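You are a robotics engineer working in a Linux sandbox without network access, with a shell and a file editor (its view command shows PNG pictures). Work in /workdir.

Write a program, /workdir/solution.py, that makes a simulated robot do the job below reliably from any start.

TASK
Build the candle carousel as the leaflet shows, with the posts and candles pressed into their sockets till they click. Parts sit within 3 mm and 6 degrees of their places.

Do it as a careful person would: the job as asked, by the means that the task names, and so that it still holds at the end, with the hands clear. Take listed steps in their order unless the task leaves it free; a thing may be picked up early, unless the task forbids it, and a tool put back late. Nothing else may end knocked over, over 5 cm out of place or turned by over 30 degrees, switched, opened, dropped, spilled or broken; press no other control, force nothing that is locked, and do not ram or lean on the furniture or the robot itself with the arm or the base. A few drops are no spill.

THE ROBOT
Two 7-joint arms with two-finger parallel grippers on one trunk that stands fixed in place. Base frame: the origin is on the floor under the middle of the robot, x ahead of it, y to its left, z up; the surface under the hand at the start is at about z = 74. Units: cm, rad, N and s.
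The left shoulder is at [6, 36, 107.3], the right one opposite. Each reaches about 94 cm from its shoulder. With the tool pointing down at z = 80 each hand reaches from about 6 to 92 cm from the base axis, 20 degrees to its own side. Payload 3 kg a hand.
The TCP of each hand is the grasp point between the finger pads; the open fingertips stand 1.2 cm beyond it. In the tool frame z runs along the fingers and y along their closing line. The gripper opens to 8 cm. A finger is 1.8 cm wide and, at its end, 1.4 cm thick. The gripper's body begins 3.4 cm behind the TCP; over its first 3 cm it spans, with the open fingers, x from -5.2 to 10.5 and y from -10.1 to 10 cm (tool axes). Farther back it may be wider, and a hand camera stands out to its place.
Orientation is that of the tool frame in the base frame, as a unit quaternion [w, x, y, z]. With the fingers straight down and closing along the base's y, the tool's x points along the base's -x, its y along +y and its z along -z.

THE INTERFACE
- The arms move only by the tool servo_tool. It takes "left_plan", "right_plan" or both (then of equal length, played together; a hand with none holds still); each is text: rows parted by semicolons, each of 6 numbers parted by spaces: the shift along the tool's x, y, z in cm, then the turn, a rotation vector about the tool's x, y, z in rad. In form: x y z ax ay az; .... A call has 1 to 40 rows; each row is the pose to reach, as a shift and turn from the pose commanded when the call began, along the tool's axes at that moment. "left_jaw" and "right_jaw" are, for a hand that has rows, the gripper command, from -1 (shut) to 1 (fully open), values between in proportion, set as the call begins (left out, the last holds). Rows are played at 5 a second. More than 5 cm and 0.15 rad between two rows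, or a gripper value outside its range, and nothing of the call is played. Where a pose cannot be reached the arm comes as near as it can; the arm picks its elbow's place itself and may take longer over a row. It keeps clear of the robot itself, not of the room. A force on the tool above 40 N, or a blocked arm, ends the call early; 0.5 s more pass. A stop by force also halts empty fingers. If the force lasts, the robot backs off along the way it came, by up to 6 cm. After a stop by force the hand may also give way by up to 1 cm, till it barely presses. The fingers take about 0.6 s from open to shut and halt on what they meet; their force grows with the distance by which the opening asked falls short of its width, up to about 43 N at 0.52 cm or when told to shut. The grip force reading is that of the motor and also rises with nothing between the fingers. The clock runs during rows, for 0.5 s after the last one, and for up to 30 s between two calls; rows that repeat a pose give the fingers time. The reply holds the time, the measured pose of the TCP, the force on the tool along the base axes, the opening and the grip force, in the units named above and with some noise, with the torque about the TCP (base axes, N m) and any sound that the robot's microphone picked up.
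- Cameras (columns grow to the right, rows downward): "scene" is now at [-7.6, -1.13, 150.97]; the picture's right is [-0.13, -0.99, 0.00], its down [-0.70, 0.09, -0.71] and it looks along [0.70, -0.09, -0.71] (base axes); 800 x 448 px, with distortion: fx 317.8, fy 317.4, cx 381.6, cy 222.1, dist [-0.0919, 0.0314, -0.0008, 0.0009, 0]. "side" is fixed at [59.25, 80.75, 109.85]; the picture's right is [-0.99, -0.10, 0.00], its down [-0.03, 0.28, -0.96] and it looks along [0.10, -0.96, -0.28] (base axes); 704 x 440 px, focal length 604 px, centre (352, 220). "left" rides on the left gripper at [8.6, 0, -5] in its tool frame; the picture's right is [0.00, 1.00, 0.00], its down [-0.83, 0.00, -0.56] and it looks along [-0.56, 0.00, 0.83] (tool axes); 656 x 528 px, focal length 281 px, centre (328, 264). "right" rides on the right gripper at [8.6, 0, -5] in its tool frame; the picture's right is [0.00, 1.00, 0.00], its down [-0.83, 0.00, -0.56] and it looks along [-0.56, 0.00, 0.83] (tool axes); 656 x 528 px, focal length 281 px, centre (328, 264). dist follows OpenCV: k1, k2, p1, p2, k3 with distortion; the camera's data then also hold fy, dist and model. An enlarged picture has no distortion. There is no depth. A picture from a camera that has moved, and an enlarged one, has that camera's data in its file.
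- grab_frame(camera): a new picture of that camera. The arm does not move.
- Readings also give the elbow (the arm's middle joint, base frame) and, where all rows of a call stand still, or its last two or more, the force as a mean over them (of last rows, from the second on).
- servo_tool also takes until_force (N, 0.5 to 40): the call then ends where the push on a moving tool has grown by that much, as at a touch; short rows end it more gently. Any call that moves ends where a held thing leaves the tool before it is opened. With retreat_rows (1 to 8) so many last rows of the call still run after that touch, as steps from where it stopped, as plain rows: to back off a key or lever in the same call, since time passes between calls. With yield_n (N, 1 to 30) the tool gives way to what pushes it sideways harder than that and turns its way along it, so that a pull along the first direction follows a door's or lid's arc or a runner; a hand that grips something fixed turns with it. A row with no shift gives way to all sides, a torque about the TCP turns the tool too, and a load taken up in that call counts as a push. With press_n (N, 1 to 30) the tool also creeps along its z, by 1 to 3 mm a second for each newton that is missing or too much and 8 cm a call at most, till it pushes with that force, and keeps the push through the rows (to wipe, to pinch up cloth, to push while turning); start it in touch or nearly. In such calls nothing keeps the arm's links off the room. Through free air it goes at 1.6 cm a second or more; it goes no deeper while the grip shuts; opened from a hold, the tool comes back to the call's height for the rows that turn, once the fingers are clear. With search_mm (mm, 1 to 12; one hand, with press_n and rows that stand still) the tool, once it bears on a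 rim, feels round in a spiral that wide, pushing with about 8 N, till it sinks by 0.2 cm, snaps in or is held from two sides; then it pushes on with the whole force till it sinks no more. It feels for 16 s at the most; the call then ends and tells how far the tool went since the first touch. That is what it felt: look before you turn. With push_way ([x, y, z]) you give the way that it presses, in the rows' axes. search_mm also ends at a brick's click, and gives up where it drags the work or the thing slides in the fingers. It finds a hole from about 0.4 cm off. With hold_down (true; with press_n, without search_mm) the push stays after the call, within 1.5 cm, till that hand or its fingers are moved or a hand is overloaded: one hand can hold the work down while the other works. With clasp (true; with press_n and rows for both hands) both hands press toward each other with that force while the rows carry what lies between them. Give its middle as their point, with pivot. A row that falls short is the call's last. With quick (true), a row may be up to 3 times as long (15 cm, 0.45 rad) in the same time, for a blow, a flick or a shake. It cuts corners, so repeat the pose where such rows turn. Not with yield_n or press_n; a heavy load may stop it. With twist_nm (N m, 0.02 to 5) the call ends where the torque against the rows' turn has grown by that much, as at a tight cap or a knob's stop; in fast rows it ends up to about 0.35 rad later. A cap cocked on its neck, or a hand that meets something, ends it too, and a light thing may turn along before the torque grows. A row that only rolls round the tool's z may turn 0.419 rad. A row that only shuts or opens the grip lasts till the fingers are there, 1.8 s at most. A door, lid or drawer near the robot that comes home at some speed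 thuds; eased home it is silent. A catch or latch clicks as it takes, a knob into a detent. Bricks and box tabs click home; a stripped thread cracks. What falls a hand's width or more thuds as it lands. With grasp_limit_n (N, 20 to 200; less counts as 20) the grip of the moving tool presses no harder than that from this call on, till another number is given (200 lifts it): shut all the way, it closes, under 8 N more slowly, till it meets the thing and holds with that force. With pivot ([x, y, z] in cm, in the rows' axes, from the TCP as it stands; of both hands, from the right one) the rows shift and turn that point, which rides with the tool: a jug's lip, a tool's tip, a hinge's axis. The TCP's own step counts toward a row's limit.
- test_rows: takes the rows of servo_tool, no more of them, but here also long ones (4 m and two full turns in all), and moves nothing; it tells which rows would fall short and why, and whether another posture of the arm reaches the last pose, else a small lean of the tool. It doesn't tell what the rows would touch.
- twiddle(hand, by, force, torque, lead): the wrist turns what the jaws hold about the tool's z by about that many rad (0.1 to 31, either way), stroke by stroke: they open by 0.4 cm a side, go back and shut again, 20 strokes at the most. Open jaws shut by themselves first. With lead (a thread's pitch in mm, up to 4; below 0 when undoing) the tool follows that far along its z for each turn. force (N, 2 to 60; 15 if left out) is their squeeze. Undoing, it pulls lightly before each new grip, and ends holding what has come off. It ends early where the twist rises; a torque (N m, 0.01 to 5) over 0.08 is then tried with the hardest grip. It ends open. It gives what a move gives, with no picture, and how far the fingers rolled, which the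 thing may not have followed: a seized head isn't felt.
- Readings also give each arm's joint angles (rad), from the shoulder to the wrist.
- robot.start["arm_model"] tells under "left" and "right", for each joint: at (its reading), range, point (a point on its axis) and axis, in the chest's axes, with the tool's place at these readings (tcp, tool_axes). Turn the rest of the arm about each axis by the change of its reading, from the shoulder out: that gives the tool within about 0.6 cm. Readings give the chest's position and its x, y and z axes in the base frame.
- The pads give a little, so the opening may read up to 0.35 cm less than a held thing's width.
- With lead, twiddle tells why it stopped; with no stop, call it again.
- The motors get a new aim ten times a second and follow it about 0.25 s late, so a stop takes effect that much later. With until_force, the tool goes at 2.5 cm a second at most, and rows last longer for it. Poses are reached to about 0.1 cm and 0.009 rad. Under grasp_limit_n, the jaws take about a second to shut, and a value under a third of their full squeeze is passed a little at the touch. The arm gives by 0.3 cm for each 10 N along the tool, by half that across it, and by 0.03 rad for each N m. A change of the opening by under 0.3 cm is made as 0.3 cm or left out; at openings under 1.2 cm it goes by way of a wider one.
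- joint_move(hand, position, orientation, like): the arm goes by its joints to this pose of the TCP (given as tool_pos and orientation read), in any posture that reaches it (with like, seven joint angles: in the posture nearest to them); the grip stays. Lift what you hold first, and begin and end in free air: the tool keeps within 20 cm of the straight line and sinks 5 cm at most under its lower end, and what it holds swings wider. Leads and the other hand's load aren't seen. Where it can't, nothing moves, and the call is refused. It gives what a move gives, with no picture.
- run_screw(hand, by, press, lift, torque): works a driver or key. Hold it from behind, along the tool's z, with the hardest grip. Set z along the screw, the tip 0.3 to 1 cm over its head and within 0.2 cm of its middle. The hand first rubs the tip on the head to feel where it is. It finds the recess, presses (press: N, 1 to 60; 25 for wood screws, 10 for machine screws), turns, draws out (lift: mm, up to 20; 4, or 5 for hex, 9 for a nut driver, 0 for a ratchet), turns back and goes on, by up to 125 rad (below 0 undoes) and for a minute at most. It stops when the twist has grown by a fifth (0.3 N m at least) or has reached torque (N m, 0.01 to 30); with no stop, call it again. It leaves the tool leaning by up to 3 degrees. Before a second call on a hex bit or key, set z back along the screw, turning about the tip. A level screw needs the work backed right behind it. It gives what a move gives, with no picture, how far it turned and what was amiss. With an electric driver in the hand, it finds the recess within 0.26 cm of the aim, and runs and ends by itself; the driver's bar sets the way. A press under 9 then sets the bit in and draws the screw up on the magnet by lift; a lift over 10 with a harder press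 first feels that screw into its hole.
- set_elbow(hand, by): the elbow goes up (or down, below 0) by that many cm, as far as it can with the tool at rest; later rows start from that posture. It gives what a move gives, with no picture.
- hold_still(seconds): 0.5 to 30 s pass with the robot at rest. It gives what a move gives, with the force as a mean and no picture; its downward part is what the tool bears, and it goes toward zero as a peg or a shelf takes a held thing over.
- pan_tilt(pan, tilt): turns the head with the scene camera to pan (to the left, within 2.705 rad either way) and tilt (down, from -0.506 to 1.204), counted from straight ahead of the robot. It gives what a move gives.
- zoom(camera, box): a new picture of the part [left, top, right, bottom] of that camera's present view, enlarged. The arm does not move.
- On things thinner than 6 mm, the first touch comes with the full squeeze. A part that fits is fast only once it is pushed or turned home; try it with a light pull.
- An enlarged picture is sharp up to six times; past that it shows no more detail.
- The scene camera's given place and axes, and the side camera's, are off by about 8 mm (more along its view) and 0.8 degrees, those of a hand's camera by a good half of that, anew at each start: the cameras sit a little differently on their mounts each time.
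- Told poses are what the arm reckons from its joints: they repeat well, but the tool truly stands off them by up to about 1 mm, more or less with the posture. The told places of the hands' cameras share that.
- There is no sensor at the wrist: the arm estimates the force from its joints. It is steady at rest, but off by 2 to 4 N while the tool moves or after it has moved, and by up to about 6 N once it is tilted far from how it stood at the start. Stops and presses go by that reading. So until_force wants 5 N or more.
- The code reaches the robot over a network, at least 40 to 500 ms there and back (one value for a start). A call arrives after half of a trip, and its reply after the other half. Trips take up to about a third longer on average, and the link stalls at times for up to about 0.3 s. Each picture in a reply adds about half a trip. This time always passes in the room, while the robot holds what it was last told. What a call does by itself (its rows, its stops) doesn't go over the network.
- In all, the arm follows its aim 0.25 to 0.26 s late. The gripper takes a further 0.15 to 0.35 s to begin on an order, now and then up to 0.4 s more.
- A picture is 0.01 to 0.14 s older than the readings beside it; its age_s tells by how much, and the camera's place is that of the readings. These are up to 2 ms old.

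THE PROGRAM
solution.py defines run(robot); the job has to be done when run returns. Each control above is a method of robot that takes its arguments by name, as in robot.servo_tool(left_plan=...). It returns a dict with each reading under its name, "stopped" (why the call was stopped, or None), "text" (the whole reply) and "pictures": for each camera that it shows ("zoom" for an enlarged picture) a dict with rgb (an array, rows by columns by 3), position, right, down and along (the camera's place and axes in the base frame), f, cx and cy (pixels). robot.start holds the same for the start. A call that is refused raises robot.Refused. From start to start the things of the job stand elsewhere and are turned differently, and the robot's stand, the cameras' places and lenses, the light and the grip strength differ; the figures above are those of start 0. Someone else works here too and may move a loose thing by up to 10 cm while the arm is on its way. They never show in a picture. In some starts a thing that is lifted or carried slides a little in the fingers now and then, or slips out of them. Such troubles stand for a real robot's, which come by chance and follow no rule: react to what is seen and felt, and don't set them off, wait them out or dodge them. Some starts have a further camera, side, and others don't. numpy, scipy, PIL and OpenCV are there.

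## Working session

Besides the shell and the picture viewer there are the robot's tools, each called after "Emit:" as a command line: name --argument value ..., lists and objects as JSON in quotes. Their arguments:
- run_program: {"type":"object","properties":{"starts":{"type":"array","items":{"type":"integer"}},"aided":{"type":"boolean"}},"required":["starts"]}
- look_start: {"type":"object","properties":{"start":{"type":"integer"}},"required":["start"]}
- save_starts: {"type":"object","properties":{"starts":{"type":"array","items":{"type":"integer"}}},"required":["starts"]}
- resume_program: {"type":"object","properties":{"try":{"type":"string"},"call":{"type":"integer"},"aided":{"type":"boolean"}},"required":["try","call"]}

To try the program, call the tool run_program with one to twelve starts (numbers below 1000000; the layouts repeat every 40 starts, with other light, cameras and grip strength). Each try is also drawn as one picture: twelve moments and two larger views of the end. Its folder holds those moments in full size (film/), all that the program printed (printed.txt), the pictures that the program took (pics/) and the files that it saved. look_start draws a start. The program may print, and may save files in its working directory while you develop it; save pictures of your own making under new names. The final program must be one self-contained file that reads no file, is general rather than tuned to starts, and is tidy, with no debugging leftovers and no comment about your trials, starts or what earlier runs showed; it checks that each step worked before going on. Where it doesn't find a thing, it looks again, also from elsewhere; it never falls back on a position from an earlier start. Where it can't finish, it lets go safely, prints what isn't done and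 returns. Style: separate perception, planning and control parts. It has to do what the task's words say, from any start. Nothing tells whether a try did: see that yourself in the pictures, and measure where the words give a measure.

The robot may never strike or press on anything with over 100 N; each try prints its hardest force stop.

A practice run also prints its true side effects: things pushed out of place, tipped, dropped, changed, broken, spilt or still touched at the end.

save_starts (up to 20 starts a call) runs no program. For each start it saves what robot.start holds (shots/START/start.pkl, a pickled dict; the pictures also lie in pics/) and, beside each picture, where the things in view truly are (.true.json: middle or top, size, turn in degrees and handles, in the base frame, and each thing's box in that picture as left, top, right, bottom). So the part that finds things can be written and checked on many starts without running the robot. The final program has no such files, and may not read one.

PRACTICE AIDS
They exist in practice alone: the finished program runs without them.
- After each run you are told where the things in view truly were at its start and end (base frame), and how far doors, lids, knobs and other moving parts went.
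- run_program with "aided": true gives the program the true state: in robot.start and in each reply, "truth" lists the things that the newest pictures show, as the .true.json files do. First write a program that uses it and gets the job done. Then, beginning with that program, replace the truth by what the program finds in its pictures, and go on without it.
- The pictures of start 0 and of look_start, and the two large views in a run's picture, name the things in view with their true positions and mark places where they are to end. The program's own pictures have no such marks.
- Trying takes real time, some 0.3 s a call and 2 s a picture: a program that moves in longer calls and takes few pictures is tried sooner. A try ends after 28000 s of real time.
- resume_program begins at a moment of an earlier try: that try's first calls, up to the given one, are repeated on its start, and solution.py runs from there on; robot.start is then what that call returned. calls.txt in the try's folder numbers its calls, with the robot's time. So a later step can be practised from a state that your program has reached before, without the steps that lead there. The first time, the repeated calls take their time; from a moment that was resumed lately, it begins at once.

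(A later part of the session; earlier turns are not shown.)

```bash
cd /workdir/dev/src; cat a_geom.py b_solids.py c_parts.py
```

```text
"""Builds the candle carousel as its leaflet shows.

The file has five parts: geometry, the shapes of the things, perception, planning and control,
followed by the job itself. Lengths are in cm, angles in rad, poses are 4 x 4 matrices.
"""
import contextlib
import copy
import functools
import itertools
import math

import cv2
import numpy as np
from numpy.linalg import inv
from scipy.spatial import ConvexHull, cKDTree
from scipy.spatial.distance import cdist
from scipy.spatial.transform import Rotation

# ======================================================================================
# Geometry
# ======================================================================================

DEG = math.pi / 180
EX, EY, EZ = np.eye(3)


def unit(v):
    v = np.asarray(v, float)
    return v / np.maximum(np.linalg.norm(v, axis=-1, keepdims=True), 1e-12)


def wrap(angle, period=2 * math.pi):
    return (angle + period / 2) % period - period / 2


def rot(vector):
    """Rotation matrix of a rotation vector."""
    return cv2.Rodrigues(np.asarray(vector, float))[0]


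def rotvec(matrix):
    return Rotation.from_matrix(matrix[:3, :3]).as_rotvec()


def swing(a, b):
    """The smallest rotation vector that turns direction a into direction b."""
    axis = np.cross(a, b)
    return unit(axis) * math.atan2(np.linalg.norm(axis), np.dot(a, b))


def pose(position=(0, 0, 0), rotation=None):
    result = np.eye(4)
    result[:3, 3] = position
    if rotation is not None:
        result[:3, :3] = rotation
    return result


def flat(x, y, z, yaw=0.0):
    """An upright pose."""
    return pose((x, y, z), rot(EZ * yaw))


def apply(frame, points):
    return np.asarray(points, float) @ frame[:3, :3].T + frame[:3, 3]


def shifted(frame, shift):
    return pose(frame[:3, 3] + shift, frame[:3, :3])


def turned(frame, vector, about):
    """The frame after a turn by a rotation vector about a point."""
    matrix = rot(vector)
    return pose(about + matrix @ (frame[:3, 3] - about), matrix @ frame[:3, :3])


def yaw_of(frame):
    return math.atan2(frame[1, 0] - frame[0, 1], frame[0, 0] + frame[1, 1])


def lean_of(frame):
    """Angle between the frame's z and the vertical."""
    return math.acos(np.clip(frame[2, 2], -1, 1))


def tilt_of(tool):
    """Angle between the fingers and straight down."""
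    return math.pi - lean_of(tool)


def drawn_back(tool, distance):
    return tool @ pose(-distance * EZ)


def tool_axes(heading, tilt=0.0):
    """Fingers down, tipped by tilt toward heading; the hand's camera looks toward heading."""
    return rot(EZ * heading) @ rot(-EY * tilt) @ np.diag([-1.0, 1.0, -1.0])


# ======================================================================================
# Shapes
# ======================================================================================

class Edges:
    """Sample points on edges, with their tangents and the normals of the two faces that meet."""

    def __init__(self, point, tangent, normal_a, normal_b, colour):
        count = len(point)
        self.point = np.reshape(point, (-1, 3))
        self.tangent, self.normal_a, self.normal_b = (
            np.broadcast_to(v, (count, 3)) for v in (tangent, normal_a, normal_b))
        self.colour = np.broadcast_to(colour, count)

    def fields(self):
        return self.point, self.tangent, self.normal_a, self.normal_b, self.colour

    def take(self, which):
        return Edges(*(field[which] for field in self.fields()))

    def moved(self, frame):
        turn = frame[:3, :3].T
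        return Edges(apply(frame, self.point), self.tangent @ turn, self.normal_a @ turn,
                     self.normal_b @ turn, self.colour)

    @staticmethod
    def join(many):
        many = [NO_EDGES, *many]
        return Edges(*(np.concatenate(field) for field in zip(*(e.fields() for e in many))))


NO_EDGES = Edges(np.zeros((0, 3)), EX, EX, EX, 0)
SAMPLE_STEP = 0.15


def spread(length, step=SAMPLE_STEP, most=40):
    """Evenly spread fractions of a length, clear of its two ends."""
    count = int(np.clip(length / step, 1, most))
    return (np.arange(count) + 0.5) / count


def line_edge(start, end, normal_a, normal_b, colour):
    start, end = np.asarray(start, float), np.asarray(end, float)
    along = spread(np.linalg.norm(end - start))[:, None]
    return Edges(start + along * (end - start), unit(end - start), normal_a, normal_b, colour)


def circle_edge(centre, radius, normal_a, normal_b, colour):
    """A level circle; each normal is given as (radial, vertical)."""
    angle = 2 * math.pi * spread(max(2 * math.pi * radius, 2.4), most=90)
    radial = np.c_[np.cos(angle), np.sin(angle), 0 * angle]
    return Edges(centre + radius * radial, np.cross(EZ, radial),
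                 normal_a[0] * radial + normal_a[1] * EZ,
                 normal_b[0] * radial + normal_b[1] * EZ, colour)


class Lathe:
    """A turned solid. Its profile runs in (radius, height) from its foot up and over its top."""
    CELL = 0.02

    def __init__(self, profile, colour, at=(0, 0)):
        self.profile = np.array(profile, float)
        self.colour = colour
        self.at = np.array([*at, 0.0])
        run = np.diff(self.profile, axis=0)
        self.normals = unit(np.c_[run[:, 1], -run[:, 0]])
        radius, low, high = self.profile[:, 0].max(), *np.sort(self.profile[:, 1])[[0, -1]]
        self.bounds = self.at + [[-radius, -radius, low], [radius, radius, high]]
        cells = np.round((self.profile - [0, low]) / self.CELL).astype(np.int32)
        self.mask = np.zeros(cells.max(0)[::-1] + 2, np.uint8)
        cv2.fillPoly(self.mask, [cells], 1)
        self.corners = Edges.join(
            circle_edge(self.at + z * EZ, r, a, b, colour)
            for (r, z), a, b in zip(self.profile[1:], self.normals, self.normals[1:])
            if a[0] * b[1] - a[1] * b[0] > 0.1 and r > 0.1)

    def contains(self, points):
        local = points - self.at
        column = np.round(np.hypot(local[:, 0], local[:, 1]) / self.CELL).astype(int)
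        row = np.round((local[:, 2] - self.bounds[0, 2]) / self.CELL).astype(int)
        return self.mask[np.clip(row, -1, len(self.mask) - 1),
                         np.minimum(column, self.mask.shape[1] - 1)] > 0

    def edges(self, eye):
        """The corners, and the lines where the curved faces turn away from the eye."""
        found = [self.corners]
        x, y, height = eye - self.at
        for start, end, (out, up) in zip(self.profile, self.profile[1:], self.normals):
            if out < 0.05:
                continue
            cosine = (start[0] - up * (height - start[1]) / out) / max(math.hypot(x, y), 1e-6)
            if abs(cosine) < 1:
                for angle in math.atan2(y, x) + math.acos(cosine) * np.array([-1, 1]):
                    radial = np.array([math.cos(angle), math.sin(angle), 0])
                    normal = out * radial + up * EZ
                    ends = [self.at + r * radial + z * EZ for r, z in (start, end)]
                    found.append(line_edge(*ends, normal, normal, self.colour))
        return Edges.join(found)

    def surface(self, step):
        points = []
        for start, end in zip(self.profile, self.profile[1:]):
            for share in np.r_[0, spread(np.linalg.norm(end - start), step)]:
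                r, z = start + share * (end - start)
                angle = 2 * math.pi * spread(2 * math.pi * r, min(step, r + 0.01), most=90)
                points.append(self.at + np.c_[r * np.cos(angle), r * np.sin(angle), z + 0 * angle])
        return np.concatenate(points)


class Block:
    """A convex solid, given by its corners."""

    def __init__(self, corners, colour):
        corners = np.array(corners, float)
        hull = ConvexHull(corners)
        self.colour = colour
        self.triangles = corners[hull.simplices]
        self.planes = np.unique(hull.equations.round(6), axis=0)
        self.tips = corners
        self.bounds = np.array([corners.min(0), corners.max(0)])
        normals = hull.equations[:, :3]
        self.corners = Edges.join(
            line_edge(*corners[np.delete(hull.simplices[face], side)], normals[face],
                      normals[other], colour)
            for face, others in enumerate(hull.neighbors) for side, other in enumerate(others)
            if face < other and normals[face] @ normals[other] < 0.995)

    @staticmethod
    def box(xs, ys, zs, colour):
        return Block(list(itertools.product(xs, ys, zs)), colour)

    def distance(self, points):
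        """A lower bound of each point's distance from the solid, below zero inside it."""
        return (points @ self.planes[:, :3].T + self.planes[:, 3]).max(-1)

    def contains(self, points):
        return self.distance(points) < 0

    def edges(self, eye):
        return self.corners

    def surface(self, step):
        points = []
        for a, b, c in self.triangles:
            count = math.ceil(max(np.linalg.norm(b - a), np.linalg.norm(c - a)) / step)
            i, j = np.triu_indices(count + 1)
            points.append(a + np.outer(i, b - a) / count + np.outer(count - j, c - a) / count)
        return np.concatenate(points)


class Shape:
    """Solids, the rims of holes in them, and solids that take up room but give no usable edges."""

    def __init__(self, solids, rims=(), plain=(), step=0.4):
        self.drawn = list(solids)
        self.solids = [*solids, *plain]
        self.rims = Edges.join(rims)
        surfaces = [solid.surface(step) for solid in self.solids]
        points = np.concatenate(surfaces)
        colours = np.repeat([solid.colour for solid in self.solids], [len(s) for s in surfaces])
        kept = np.unique(np.floor(points / step), axis=0, return_index=True)[1]
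        self.cloud, self.colours = points[kept], colours[kept]
        self.colour = np.bincount(self.colours).argmax()
        self.centre = self.cloud[self.colours == self.colour].mean(0)
        low = np.min([s.bounds[0] for s in self.solids], axis=0)
        high = np.max([s.bounds[1] for s in self.solids], axis=0)
        self.bounds = np.array([low, high])
        self.middle = (low + high) / 2
        self.radius = np.linalg.norm(high - low) / 2

    def edges(self, eye):
        return Edges.join([self.rims, *(solid.edges(eye) for solid in self.drawn)])

    def hides(self, points, eye):
        """Which of the points lie behind the shape as seen from the eye."""
        hidden = np.zeros(len(points), bool)
        length = np.linalg.norm(eye - points, axis=1)
        way = (eye - points) / length[:, None]
        way[np.abs(way) < 1e-9] = 1e-9
        for solid in self.solids:
            low, high = (solid.bounds[:, None] - points) / way
            enter = np.maximum(np.minimum(low, high).max(1), 0.12)
            leave = np.minimum(np.maximum(low, high).min(1), length)
            rays = np.flatnonzero((enter < leave) & ~hidden)
            if len(rays):
                along = enter[rays, None] + np.outer(leave[rays] - enter[rays], spread(2.4))
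                probes = points[rays, None] + along[..., None] * way[rays, None]
                hidden[rays] = solid.contains(probes.reshape(-1, 3)).reshape(len(rays), -1).any(1)
        return hidden


class Thing:
    """A shape at a pose in the base frame."""

    def __init__(self, shape, at):
        self.shape, self.at = shape, at

    def point(self, *local):
        return apply(self.at, local)

    @property
    def middle(self):
        return apply(self.at, self.shape.middle)

    @property
    def cloud(self):
        return apply(self.at, self.shape.cloud)

    def hides(self, points, eye):
        way = unit(points - eye)
        offset = self.middle - eye
        hidden = np.linalg.norm(np.cross(way, offset), axis=1) < self.shape.radius
        if hidden.any():
            back = inv(self.at)
            hidden[hidden] = self.shape.hides(apply(back, points[hidden]), apply(back, eye))
        return hidden


# ======================================================================================
# The kit and the hand
# ======================================================================================

WOOD, WALNUT, BRASS, TIMBER, RED, GREEN, GREY = range(7)    # TIMBER is wood of any shade
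TABLE = 74.0
WORK_AREA = (54, 94), (-58, 58)    # what the arms can reach of the table, in x and y
SIGNS = (-1, 1)
SIXTHS = np.arange(6) * 60 * DEG


def cup(outer, lip, bore, low, high, colour, at):
    """A socket with a chamfered mouth."""
    return Lathe([(bore, low), (outer, low), (outer, high), (lip, high),
                  (bore, high - lip + bore), (bore, low)], colour, at)


def square_rim(frame, half, colour):
    sides = [frame @ flat(0, 0, 0, quarter * 90 * DEG) for quarter in range(4)]
    return Edges.join(line_edge((half, -half, 0), (half, half, 0), EZ, -EX, colour).moved(side)
                      for side in sides)


POST_PLACES = [(7.6 * x, 0) for x in SIGNS]
CANDLE_PLACES = [(5.0 * x, 7.3 * y) for x in SIGNS for y in SIGNS]
TREE_PLACES = [(0, 3.7 * y) for y in SIGNS]
VANE_PLACES = [flat(0, 0, 17.0, angle) @ flat(2.2, 0, 0) for angle in SIXTHS]
SHOULDER = 13.5         # of a post, above its foot
SOCKET_FLOOR = 1.98     # above the base's foot
PIN_COLLAR = 2.45
SPINDLE_FOOT = 1.3      # above the turntable's foot
BLADE_TWIST = rot(0.56 * EX)
BLADE = [(3.0, 0.8), (8.35, 2.11), (8.85, 2.04), (9.17, 1.75), (9.68, 0.12)]

BASE_SHAPE = Shape(
    [Lathe([(0, 0), (10.68, 0), (10.78, 0.1), (10.78, 1.85), (10.63, 1.98), (0, 1.98)], WALNUT),
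     Lathe([(0, 1.98), (1.4, 1.98), (1.4, 2.45), (0.29, 2.45), (0.29, 3.3), (0.15, 3.55),
            (0, 3.55)], BRASS),
     *(cup(1.21, 0.85, 0.71, 1.98, 3.35, WOOD, at) for at in POST_PLACES),
     *(cup(0.95, 0.75, 0.63, 1.98, 3.35, BRASS, at) for at in CANDLE_PLACES)], step=0.5)
TURNTABLE_SHAPE = Shape(
    [Lathe([(0, 0), (5.4, 0), (5.4, 0.7), (0, 0.7)], WOOD),
     Lathe([(0.27, 0.7), (1.1, 0.7), (1.1, 3.0), (0.79, 3.0), (0.27, 2.4), (0.27, 0.7)], WOOD),
     *(cup(1.35, 1.12, 1.05, 0.7, 1.15, RED, at) for at in TREE_PLACES)])
TREE_SHAPE = Shape(
    [Lathe([(0, 0), (0.97, 0), (0.97, 1.7), (0, 1.7)], WALNUT),
     Lathe([(0, 1.7), (1.58, 1.7), (1.58, 2.34), (0.88, 3.12), (1.235, 3.12), (1.235, 3.72),
            (0.65, 4.42), (0.885, 4.42), (0.885, 5.0), (0.2, 6.15), (0, 6.15)], GREEN)], step=0.3)
POST_SHAPE = Shape(
    [Lathe([(0, 0), (0.59, 0), (0.69, 0.08), (0.69, SHOULDER), (0.39, SHOULDER), (0.39, 14.85),
            (0.18, 15.2), (0, 15.2)], WOOD)], step=0.3)
CANDLE_SHAPE = Shape(
    [Lathe([(0, 0), (0.5, 0), (0.59, 0.05), (0.59, 6.15), (0.16, 7.0), (0, 7.0)], RED)],
    plain=[Lathe([(0, 7.0), (0.06, 7.0), (0.06, 7.7), (0, 7.7)], GREY)], step=0.3)
CROSSBAR_SHAPE = Shape(
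    [Block.box((-9.2, 9.2), (-1.1, 1.1), (0, 1.2), RED)],
    [circle_edge(np.array([x, 0, z]), radius, (0, up), (-1, 0), RED)
     for x, radius in ((-7.6, 0.45), (0, 0.28), (7.6, 0.45)) for z, up in ((0, -1), (1.2, 1))])
SPINDLE_SHAPE = Shape(
    [Lathe([(0, 0), (0.06, 0), (0.225, 0.35), (0.225, 15.2), (0, 15.2)], BRASS),
     Lathe([(0, 15.2), (3.09, 15.2), (3.09, 17.0), (0, 17.0)], WOOD),
     Lathe([(0, 17.0), (0.68, 17.0), (0.68, 18.55), (0.3, 19.1), (0, 19.1)], RED)],
    [square_rim(place, 0.315, WOOD) for place in VANE_PLACES], step=0.3)
VANE_SHAPE = Shape(
    [Block([(x * half, y * half, z) for half, z in ((0.297, 0), (0.297, -1.04), (0.2, -1.19))
            for x in SIGNS for y in SIGNS], WOOD),
     Block.box((-0.48, 3.6), (-0.49, 0.49), (0, 1.1), WOOD),
     Block([BLADE_TWIST @ (x, y * half, 0.1 * z) + 0.55 * EZ
            for x, half in BLADE for y in SIGNS for z in SIGNS], WOOD)], step=0.3)


class Grip:
    """A point of a part that the fingers can take, and how far the tool may be tipped for it, in
    degrees and the best first. The shut fingers read up to the width, and up to give less. They
    come down along the z of the given axes and close along their y."""

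    def __init__(self, point, width, pitches=(0,), give=0.4, axes=np.eye(3)):
        self.point, self.width, self.give, self.axes = np.array(point, float), width, give, axes
        self.pitches = np.array(pitches) * DEG
        self.opening = width + 1.5
        self.empty = min(0.2 * width, width - give)    # a reading below this means a lost part

    def askew(self, angle):
        """The same grip, opened wide enough for a part that lies at this angle to the fingers."""
        grip = copy.copy(self)
        grip.opening = (self.width + 1.8 * abs(math.sin(angle))) / math.cos(angle) + 1.5
        return grip


class Kind:
    """What is known of all parts of one kind. A part's z is up when it sits in its place.

    folds: how often it looks the same in a full turn about its z; 0 for a round part
    grips: those by which it can be put in its place
    spares: those for when it has fallen over; the first leaves the other hand the most room
    relays: those by which the other hand can hold it while the first takes a better grip
    falls: the directions in the part that can point down when it has fallen over
    stands: whether it can stand upright on the table
    twins: turns about its middle after which it looks much the same
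    entry: how far above its place it first meets what takes it
    window: the radius round its foot that has to be seen to line it up
    flats: whether the fingers must close along the part's y
    clicks: whether it has to be pressed home
    droop: how far it tips about its y in the play of its socket, in degrees"""

    def __init__(self, name, shape, folds, grips, spares=(), falls=(), twins=(), entry=0.0,
                 window=3.0, flats=False, clicks=False, stands=True, droop=0.0, relays=()):
        self.name, self.shape, self.folds = name, shape, folds
        self.grips, self.spares, self.relays, self.twins = grips, spares, relays, twins
        self.entry, self.window, self.flats, self.clicks = entry, window, flats, clicks
        self.droop = pose(rotation=rot(droop * DEG * EY))
        self.proud = 0.45 if clicks else 0.25    # how high it may stand under a light push
        self.period = 2 * math.pi / folds if folds else 0.0
        self.long_axis = EX if flats else EZ
        self.rests = [(self.resting(down), 2 * math.pi) for down in falls]
        if stands:
            self.rests.append((flat(0, 0, TABLE), self.period))

    def resting(self, down):
        """A pose of the part on the table with this direction down."""
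        turn = pose(rotation=rot(swing(unit(down), -EZ)))
        return shifted(turn, (TABLE - apply(turn, self.shape.cloud)[:, 2].min()) * EZ)

    def doubles(self, at):
        """The poses that are most easily mistaken for this one."""
        return [at @ turned(np.eye(4), twin, self.shape.centre) for twin in self.twins]

    def things(self, at):
        return [Thing(self.shape, at)]


def spare_grips(points, width, give=0.4):
    return [Grip(point, width, (0, 15, -15, 30, -30, 45, -45, 60, -60), give) for point in points]


END_OVER_END = [math.pi * EY]
ROLLED = [quarter * 90 * DEG * EX for quarter in (1, 2, 3)]

BASE = Kind("base", BASE_SHAPE, 2, [Grip((7.6, 0, 3.5), 2.4)])
TURNTABLE = Kind("turntable", TURNTABLE_SHAPE, 2, [Grip((0, 0, 2.6), 2.2, (0, 12))],
                 entry=1.15, window=9.5)
TREE = Kind("tree", TREE_SHAPE, 0,
            [Grip((0, 0, 4.1), 2.47, (0, 10, 20, 30)), Grip((0, 0, 5.5), 1.77, (0, 10, 20))],
            spare_grips([0.55 * EZ], 1.94) + spare_grips([2.0 * EZ], 3.16), [(1, 0, 0.26)],
            entry=0.45, window=4.0)
POST = Kind("post", POST_SHAPE, 0, [Grip((0, 0, 12.4), 1.38, (25, 32, 15, 0))],
            spare_grips(np.outer((5.5, 2, 8.5, 12), EZ), 1.38), [EX], END_OVER_END,
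            entry=1.35, clicks=True)
CANDLE = Kind("candle", CANDLE_SHAPE, 0, [Grip((0, 0, 4.9), 1.18, (12, 20, 0))],
              spare_grips(np.outer((1.4, 0.5, 3, 5.3), EZ), 1.18), [EX], END_OVER_END,
              entry=1.35, clicks=True)
CROSSBAR = Kind("crossbar", CROSSBAR_SHAPE, 2, [Grip((0, 0, 1.45), 2.2, (0, 10))],
                spare_grips([(x, 0, 0.6) for x in (4.5, -4.5, 0)], 2.3, 1.5), [EY], ROLLED,
                entry=1.7, window=9.0, flats=True)
SPINDLE = Kind("spindle", SPINDLE_SHAPE, 6, [Grip((0, 0, 18.55), 1.36, (28, 33, 15, 0))],
               spare_grips(np.outer((12, 9, 6, 3), EZ), 0.45, 0.35),
               [EX, (1, 0, -0.195), (0.6, 0, 0.8)], entry=13.1, stands=False)
VANE = Kind("vane", VANE_SHAPE, 1, [Grip((1.7, 0, 1.58), 0.98, (0, 10, -10, 30, -30))],
            spare_grips([(x, 0, 0.55) for x in (1.9, 0.3)], 1.5, 0.9),
            [(0, -0.31, 0.95), (0.15, 0.57, -0.81), (-0.11, 0.97, -0.21)], ROLLED,
            entry=1.2, window=3.8, flats=True, stands=False, droop=3.5,
            relays=[Grip((8.0, 0, 0.55), 0.2, axes=BLADE_TWIST @ np.c_[EY, EZ, EX])])


class Rack:
    """A wooden block that holds parts ready; slots are pairs of a kind and a pose."""

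    def __init__(self, name, size, slots):
        length, width, height = size
        self.name, self.slots = name, slots
        self.turns = (0, math.pi) if len({kind for kind, _ in slots}) > 1 else (0,)
        self.shape = Shape([Block.box((-length / 2, length / 2), (-width / 2, width / 2),
                                      (0, height), TIMBER)], step=0.6)

    def things(self, at):
        return [Thing(self.shape, at), *(Thing(kind.shape, at @ slot) for kind, slot in self.slots)]


RACKS = [
    Rack("post rack", (17.0, 4.0, 4.9),
         [(POST, flat(6.2, 0, 0.8)), (POST, flat(0.8, 0, 0.8)), (SPINDLE, flat(-6.1, 0, 0.75))]),
    Rack("vane rack", (26.0, 2.2, 3.55),
         [(VANE, flat(4.4 * i - 11, 0, 3.58, (90 if i % 2 else -90) * DEG) @ VANE.droop)
          for i in range(6)]),
    Rack("candle rack", (21.0, 3.6, 2.9),
         [(CANDLE, flat(x, 0, 0.8)) for x in (-8.25, -2.75, 2.75, 8.25)]),
]

OPEN = 8.0


@functools.lru_cache(maxsize=None)
def hand_shape(gap, camera=True):
    """The room that a hand takes at this opening, in its tool frame."""
    def taper(*sections):
        corners = [(x * half, y, z) for half, ys, z in sections for x in SIGNS for y in ys]
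        return Block(corners, GREY)

    solids = [taper((1.4, (-10.1, 10.1), -3.4), (2.1, (-10.1, 10.1), -5),
                    (2.9, (-10.1, 10.1), -9.8)),
              Block.box((-5.2, -2), (-1.4, 1.4), (-9, -4.1), GREY),
              Block.box((-4.8, 4.8), (-4.8, 4.8), (-26, -9.8), GREY)]
    if camera:
        solids.append(Block.box((2, 10.5), (-2.3, 2.3), (-9, -3.8), GREY))
    for side in SIGNS:
        def across(inner, outer):
            return side * (gap / 2 + inner), side * (gap / 2 + outer)

        solids += [taper((0.6, across(0, 1.4), 1.25), (0.9, across(0, 1.4), 0.95),
                         (0.9, across(0, 1.4), -0.5)),
                   taper((0.9, across(0.7, 1.5), -0.5), (1.05, across(1.2, 2.7), -2.3),
                         (1.05, across(1.2, 2.7), -3.4))]
    return Shape([], plain=solids, step=0.6)
```

```bash
cd /workdir/dev/src; cat d_vision.py
```

```text
# ======================================================================================
# Perception
# ======================================================================================

def ramp(value, low, high):
    return np.clip((value - low) / (high - low), 0, 1)


def likeness(rgb):
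    """For white-balanced pixels, how much each looks like each of the colours, from 0 to 1."""
    logs = np.log(np.maximum(rgb, 0) + 4)
    red, blue = logs[..., 0] - logs[..., 1], logs[..., 2] - logs[..., 1]
    warm = ramp(red, 0.0, 0.1) * ramp(-red, -0.65, -0.5)
    walnut = ramp(red + 0.45 * blue, 0.11, 0.18) * ramp(-rgb[..., 1], -125, -100)
    like = {
        WOOD: warm * ramp(-blue, 0.13, 0.23) * (1 - walnut) * ramp(blue, -1.0, -0.75),
        WALNUT: warm * ramp(red, 0.12, 0.2) * walnut,
        BRASS: warm * ramp(-blue, 0.4, 0.65),
        TIMBER: warm * ramp(-blue, 0.13, 0.23),
        RED: ramp(red, 0.45, 0.7),
        GREEN: ramp(-red, 0.12, 0.28) * ramp(-blue, 0.0, 0.15),
        GREY: ramp(-np.hypot(red, blue), -0.2, -0.12),
    }
    return np.stack([like[colour] for colour in sorted(like)], -1).astype(np.float32)


class View:
    """An undistorted, white-balanced picture and the pose of its camera."""

    def __init__(self, picture, fix=np.eye(4), white=128.0, blockers=()):
        self.blockers = list(blockers)    # the hands, as they stood when it was taken
        axes = np.c_[picture["right"], picture["down"], picture["along"]]
        self.at = pose(picture["position"], Rotation.from_matrix(axes).as_matrix()) @ fix
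        self.focal = float(picture["f"])
        self.centre = np.array([picture["cx"], picture["cy"]]) - 0.5
        self.rgb = (picture["rgb"] * (128 / np.asarray(white))).astype(np.float32)
        self.size = np.array(self.rgb.shape[1::-1])
        self.maps = {}

    @property
    def eye(self):
        return self.at[:3, 3]

    def project(self, points):
        """Pixel coordinates and depths."""
        local = (points - self.eye) @ self.at[:3, :3]
        depth = np.maximum(local[..., 2], 0.1)
        return self.centre + self.focal * local[..., :2] / depth[..., None], depth

    def shows(self, pixels, margin=0):
        return ((pixels >= margin) & (pixels <= self.size - 1 - margin)).all(-1)

    def merit(self, points):
        """How well the view shows these points: whole, large and clear of its own fingers."""
        pixels, depth = self.project(points)
        slope = np.abs(pixels - self.centre) / self.focal
        fingers = (pixels[:, 1] > self.centre[1] + 0.3 * self.focal) & (slope[:, 0] > 0.3)
        return np.mean(self.shows(pixels) & ~fingers) ** 4 * np.mean(self.focal / depth) ** 0.5

    def window(self, points, margin):
        """The box of the picture's own proportions that shows the points with a margin."""
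        pixels, depth = self.project(np.atleast_2d(points))
        border = (margin * self.focal / depth)[:, None]
        low = np.clip((pixels - border).min(0), 0, self.size)
        high = np.clip((pixels + border).max(0), 0, self.size)
        half = self.size / 2 * max(((high - low) / self.size).max(), 1 / 6)
        middle = np.clip((low + high) / 2, half, self.size - half)
        return [float(value) for value in (*(middle - half), *(middle + half))]

    def sample(self, pixels):
        """Colours at a two-dimensional array of pixel coordinates."""
        return cv2.remap(self.rgb, pixels.astype(np.float32), None, cv2.INTER_LINEAR,
                         borderMode=cv2.BORDER_REPLICATE)

    def like(self, pixels, colour, blur):
        """How much the picture, blurred by so many pixels, shows the colour at the pixels."""
        level = max(0, round(2 * math.log2(max(blur, 0.7) / 0.7)))
        if level not in self.maps:
            maps = likeness(cv2.GaussianBlur(self.rgb, (0, 0), 0.6))
            maps = cv2.GaussianBlur(maps, (0, 0), 0.7 * 2 ** (level / 2))
            maps = (255 * maps).round().astype(np.uint8)
            self.maps[level] = np.pad(maps, ((0, 1), (0, 1), (0, 0)))
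        cell = np.clip(np.round(pixels), -1, self.size).astype(int)
        return self.maps[level][cell[..., 1], cell[..., 0], colour] / np.float32(255)


def without(view, things):
    """The view with these things painted over in the table's colour."""
    like = likeness(cv2.GaussianBlur(view.rgb, (0, 0), 0.6))
    view = copy.copy(view)
    view.rgb, view.maps = view.rgb.copy(), {}
    for thing in things:
        pixels, depth = view.project(thing.cloud)
        size = 2 * math.ceil(min(0.45 * view.focal / np.median(depth), 40)) + 1
        for colour in set(thing.shape.colours):
            columns, rows = pixels[view.shows(pixels) & (thing.shape.colours == colour)].T
            dots = np.zeros(like.shape[:2], np.uint8)
            dots[rows.astype(int), columns.astype(int)] = 1
            covered = cv2.dilate(dots, np.ones((size, size))) > 0
            view.rgb[covered & (like[..., colour] > 0.1)] = 128
    return view


def table_colour(view):
    """The colour of the bare table, which fills most of the work area in the view."""
    pixels = view.project(grid(*WORK_AREA, 0.7) + TABLE * EZ)[0]
    colours = view.sample(pixels[view.shows(pixels)][None])[0]
    middle = np.median(colours, axis=0)
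    for spread_of_table in (0.3, 0.2, 0.12):
        ratio = np.log((colours + 1) / middle)
        near = np.abs(ratio - 0.6 * ratio.mean(1, keepdims=True)).max(1) < spread_of_table
        middle = np.median(colours[near], axis=0)
    return middle


def some(indices, most):
    """At most so many of the indices, evenly spread."""
    return indices[np.linspace(0, len(indices) - 1, min(most, len(indices))).astype(int)]


def visible_edges(view, thing, blockers=(), most=450):
    """The thing's edges that the view shows, and which of them are outlines rather than creases."""
    edges = thing.shape.edges(apply(inv(thing.at), view.eye)).moved(thing.at)
    way = unit(view.eye - edges.point)
    facing = np.sort([(way * edges.normal_a).sum(1), (way * edges.normal_b).sum(1)], axis=0)
    outline = facing[0] < 0.02
    sharp = (edges.normal_a * edges.normal_b).sum(1) < 0.75
    usable = (facing[1] > -0.02) & (outline | sharp)
    usable &= np.abs((way * edges.tangent).sum(1)) < 0.97
    chosen = some(np.flatnonzero(usable & view.shows(view.project(edges.point)[0], 4)), most)
    lifted = edges.point + 0.06 * unit(edges.normal_a + edges.normal_b)
    for blocker in dict.fromkeys([thing, *blockers, *view.blockers]):
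        chosen = chosen[~blocker.hides(lifted[chosen], view.eye)]
    return edges.take(chosen), outline[chosen]


def across_edges(view, edges):
    """Unit vectors square to each edge and to the line of sight, pointing off the solid."""
    across = unit(np.cross(edges.tangent, view.eye - edges.point))
    outward = (across * (edges.normal_a + edges.normal_b)).sum(1)
    return across * np.where(outward < 0, -1, 1)[:, None]


class Template:
    """Points that a view should show in the colours of some things, and points beside the things
    that it should not."""

    def __init__(self, view, things, margin, blockers=()):
        self.view = view
        self.blur = 0.6 * margin * view.focal / view.project(things[0].middle)[1]
        points, colours, sides = [], [], []
        most = 400 // len(things)
        for thing in things:
            edges, outline = visible_edges(view, thing, [*things, *blockers], most)
            points.append((edges.point + margin * across_edges(view, edges))[outline])
            colours.append(edges.colour[outline])
            sides.append(np.full(outline.sum(), -1))
            own = thing.shape.colours
            chosen = np.concatenate([some(np.flatnonzero(own == colour), most // 2)
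                                     for colour in set(own) - {GREY}])
            cloud = thing.cloud
            for blocker in (*things, *blockers, *view.blockers):
                chosen = chosen[~blocker.hides(cloud[chosen], view.eye)]
            points.append(cloud[chosen])
            colours.append(own[chosen])
            sides.append(np.ones(len(chosen), int))
        self.points, self.colours, sides = map(np.concatenate, (points, colours, sides))
        group = 2 * self.colours + (sides > 0)
        share = np.maximum(np.bincount(group)[group], 12) * len(set(self.colours))
        self.weights = sides / share

    def scores(self, shifts):
        """From -1 to 1, how well the picture shows the things at each of these shifts."""
        pixels = self.view.project(self.points + np.asarray(shifts)[:, None])[0]
        return self.view.like(pixels, self.colours, self.blur) @ self.weights


def grid(xs, ys, step):
    """Level shifts that cover these ranges."""
    steps = [np.linspace(low, high, round((high - low) / step) + 1) for low, high in (xs, ys)]
    return np.array([(x, y, 0.0) for x in steps[0] for y in steps[1]])


def lattice(axes, span, step):
    """Shifts of up to span either way along each of these directions."""
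    steps = np.linspace(-span, span, 2 * round(span / step) + 1)
    return np.array(list(itertools.product(steps, repeat=len(axes)))) @ np.array(axes)


def best_match(views, build, poses, shifts, margin, blockers=()):
    """The score and the pose of the best match among the poses, each tried at all the shifts.

    build(pose) gives the things to look for."""
    scores = np.array([np.mean([Template(view, build(at), margin, blockers).scores(shifts)
                                for view in views], axis=0) for at in poses])
    which, shift = np.unravel_index(scores.argmax(), scores.shape)
    return scores.max(), shifted(poses[which], shifts[shift])


def apart(matches, count, distance):
    """The best few of these scored poses that are not at the same place."""
    chosen = []
    for score, at in sorted(matches, key=lambda match: -match[0]):
        if len(chosen) < count and all(math.dist(at[:3, 3], other[:3, 3]) > distance
                                       for _, other in chosen):
            chosen.append((score, at))
    return chosen


def all_round(shape, rest, period, step):
    """Poses of a shape that lies as rest does, centred on the origin and turned about it so that
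    its ends move by a step. It looks the same after a turn by period; 0 stands for any turn."""
    rest = shifted(rest, -apply(rest, shape.centre) * (1, 1, 0))
    radius = np.linalg.norm(apply(rest, shape.cloud)[:, :2], axis=1).max()
    yaws = np.arange(0, period, min(step / radius, 0.3 * step)) if period else [0.0]
    return [flat(0, 0, 0, yaw) @ rest for yaw in yaws]


def scan(view, shape, rest, period, places, count):
    """The likeliest poses, among these places, of a shape that lies as rest does."""
    poses = all_round(shape, rest, period, 1.6)
    pixels, depth = view.project(places + apply(rest, shape.centre)[2] * EZ)
    places = places[view.like(pixels, shape.colour, np.median(view.focal / depth) * 0.6) > 0.1]
    matches = []
    cells = np.floor(places / 18)
    for cell in np.unique(cells, axis=0):
        inside = places[(cells == cell).all(1)]
        middle = inside.mean(0)
        for at in poses:
            at = shifted(at, middle)
            scores = Template(view, [Thing(shape, at)], 0.8).scores(inside - middle)
            matches += [(scores[i], shifted(at, inside[i] - middle))
                        for i in scores.argsort()[-12:]]
    return [at for _, at in apart(matches, count, 3)]


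def best_views(views, thing):
    cloud = thing.cloud[::20]
    return sorted(views, key=lambda view: -view.merit(cloud))[:4]


def confirm(views, build, at, margin, span=1.2, turn=0.06):
    """The score and the pose of the best match within a span and a turn of a pose, in the views
    that show it best."""
    ranked = best_views(views, build(at)[0])
    poses = [turned(at, yaw * EZ, at[:3, 3]) for yaw in np.arange(-turn, turn + 0.01, 0.06)]
    return best_match(ranked, build, poses, grid((-span, span), (-span, span), 0.4), margin)


def climb(views, kind, at, blockers):
    """Turns and shifts a pose in ever smaller steps, as long as it matches the views better."""
    for step, span in ((0.5, 2.0), (0.3, 0.9), (0.2, 0.4)):
        angle = min(3 * step / kind.shape.radius, 0.3)
        for _ in range(4):
            middle, before = apply(at, kind.shape.middle), at
            turns = [sign * angle * axis for axis in at[:3, :3].T[:3 if kind.folds else 2]
                     for sign in SIGNS]
            poses = [at, *(turned(at, turn, middle) for turn in turns)]
            score, at = best_match(views, kind.things, poses, lattice(np.eye(3), span, step),
                                   step, blockers)
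            if np.allclose(at[:3, :3], before[:3, :3]):
                break
    return score, at


class Freedom:
    """Six unknowns of a fit: a shift and a turn that move things or views together.

    Each rider comes with the frame that the unknowns are counted in. The sigmas tell how far
    each unknown is expected to be from zero."""

    def __init__(self, sigmas, *riders):
        self.sigmas = np.maximum(sigmas, 1e-5)
        self.riders = {rider: inv(rider.at) @ frame for rider, frame in riders}
        self.total = np.eye(4)

    @property
    def value(self):
        return np.r_[self.total[:3, 3], rotvec(self.total)]

    def step(self, change):
        motion = pose(change[:3], rot(change[3:]))
        self.total = self.total @ motion
        for rider, offset in self.riders.items():
            rider.at = rider.at @ offset @ motion @ inv(offset)

    def effect(self, rider, points, gradient):
        """How the unknowns change the measurements that have these gradients at these points."""
        if rider not in self.riders:
            return np.zeros((len(points), 6))
        frame = rider.at @ self.riders[rider]
        moment = np.cross(points - frame[:3, 3], gradient)
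        return np.hstack([gradient @ frame[:3, :3], moment @ frame[:3, :3]])


class EdgeSearch:
    """The colour steps found along short lines across the edges of one thing in one view."""

    def __init__(self, view, thing, blockers, reach):
        self.view, self.thing = view, thing
        edges, self.outline = visible_edges(view, thing, blockers)
        self.count = len(edges.point)
        if not self.count:
            return
        self.points = edges.point
        self.pixels, depth = view.project(edges.point)
        self.scale = float(np.median(view.focal / depth))
        along = unit(view.project(edges.point + 0.01 * edges.tangent)[0] - self.pixels)
        self.across = along[:, ::-1] * [1, -1]
        outward = view.project(edges.point + 0.01 * across_edges(view, edges))[0] - self.pixels
        self.across *= np.where((outward * self.across).sum(1) < 0, -1, 1)[:, None]
        inward = -((self.pixels - view.centre) * self.across).sum(1) / view.focal
        self.gradient = (np.c_[self.across, inward] @ view.at[:3, :3].T
                         * (view.focal / depth)[:, None])
        self.noise = math.hypot(0.45, 0.012 * self.scale)
        self._find_steps(along, edges.colour, int(np.clip(reach * self.scale, 4, 70)))

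    def _find_steps(self, along, colour, reach):
        offsets = np.arange(-reach - 3, reach + 4)
        lines = self.pixels[:, None] + offsets[:, None] * self.across[:, None]
        profile = sum(self.view.sample(lines + 1.3 * k * along[:, None]) for k in (-1, 0, 1)) / 3
        profile = cv2.GaussianBlur(profile, (5, 1), 0.8)
        slope = np.gradient(profile, axis=1)
        level = cv2.blur(profile.mean(2), (7, 1)) + 20
        strength = np.hypot(slope.mean(2), 2.5 * slope.std(2)) / level
        before, middle, after = strength[:, 2:-4], strength[:, 3:-3], strength[:, 4:-2]
        like = likeness(profile)
        like[..., :RED] += 0.5 * like[..., :RED].max(-1, keepdims=True)
        like[..., BRASS] = np.maximum(like[..., BRASS], 0.5 * like[..., RED])    # it mirrors
        like = np.minimum(like[np.arange(self.count), :, colour], 1)
        inside, outside = like[:, :-6], like[:, 6:]
        fitting = np.where(self.outline[:, None], (0.1 + 0.9 * inside) * (1 - 0.6 * outside),
                           0.1 + 0.4 * np.maximum(inside, outside))
        peak = (middle > before) & (middle >= after) & self.view.shows(lines[:, 3:-3], 2)
        self.weights = peak * fitting * middle ** 2 / (middle ** 2 + 0.035 ** 2)
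        bend = np.minimum(before + after - 2 * middle, -1e-9)
        self.places = offsets[3:-3] + np.clip(0.5 * (before - after) / bend, -0.5, 0.5)

    def pull(self, expected, width):
        """Where the steps near the expected offsets lie, and how sure each of them is."""
        near = self.weights * np.exp(-0.5 * ((self.places - expected[:, None]) / width) ** 2)
        total = near.sum(1) + 1e-9
        return (near * self.places).sum(1) / total, total ** 2 / (total ** 2 + 0.12 ** 2)

    def support(self):
        """The share of the outline that has a step right where it should."""
        if not self.count or not self.outline.any():
            return 0.0
        return float(self.pull(np.zeros(self.count), 2 * self.noise)[1][self.outline].mean())


def fit_edges(views, things, freedoms, blockers=(), reach=0.5):
    """Moves the freedoms' riders till the things' edges lie on the pictures' colour steps.

    Returns the searches of the last round."""
    prior = np.concatenate([freedom.sigmas for freedom in freedoms]) ** -2
    for span in (reach, max(reach / 2.5, 0.1), 0.1, 0):
        searches = [EdgeSearch(view, thing, [*things, *blockers], span)
                    for view in views for thing in things]
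        searches = [search for search in searches if search.count >= 6]
        if not span or not searches:
            break
        jacobians = [np.hstack([f.effect(s.thing, s.points, s.gradient)
                                - f.effect(s.view, s.points, s.gradient) for f in freedoms])
                     for s in searches]
        so_far = np.concatenate([freedom.value for freedom in freedoms])
        change = np.zeros(len(prior))
        for share in np.repeat(0.5 * 0.62 ** np.arange(5), 2):
            normal, right = np.diag(prior), -prior * so_far
            for search, jacobian in zip(searches, jacobians):
                width = max(share * span * search.scale, 1.6 * search.noise)
                target, sure = search.pull(jacobian @ change, width)
                weight = sure * min(1, 40 / search.count) / (search.noise ** 2 + (width / 4) ** 2)
                normal += jacobian.T @ (weight[:, None] * jacobian)
                right += jacobian.T @ (weight * target)
            change = np.linalg.solve(normal, right)
        for freedom, part in zip(freedoms, change.reshape(-1, 6)):
            freedom.step(part)
    return searches
```

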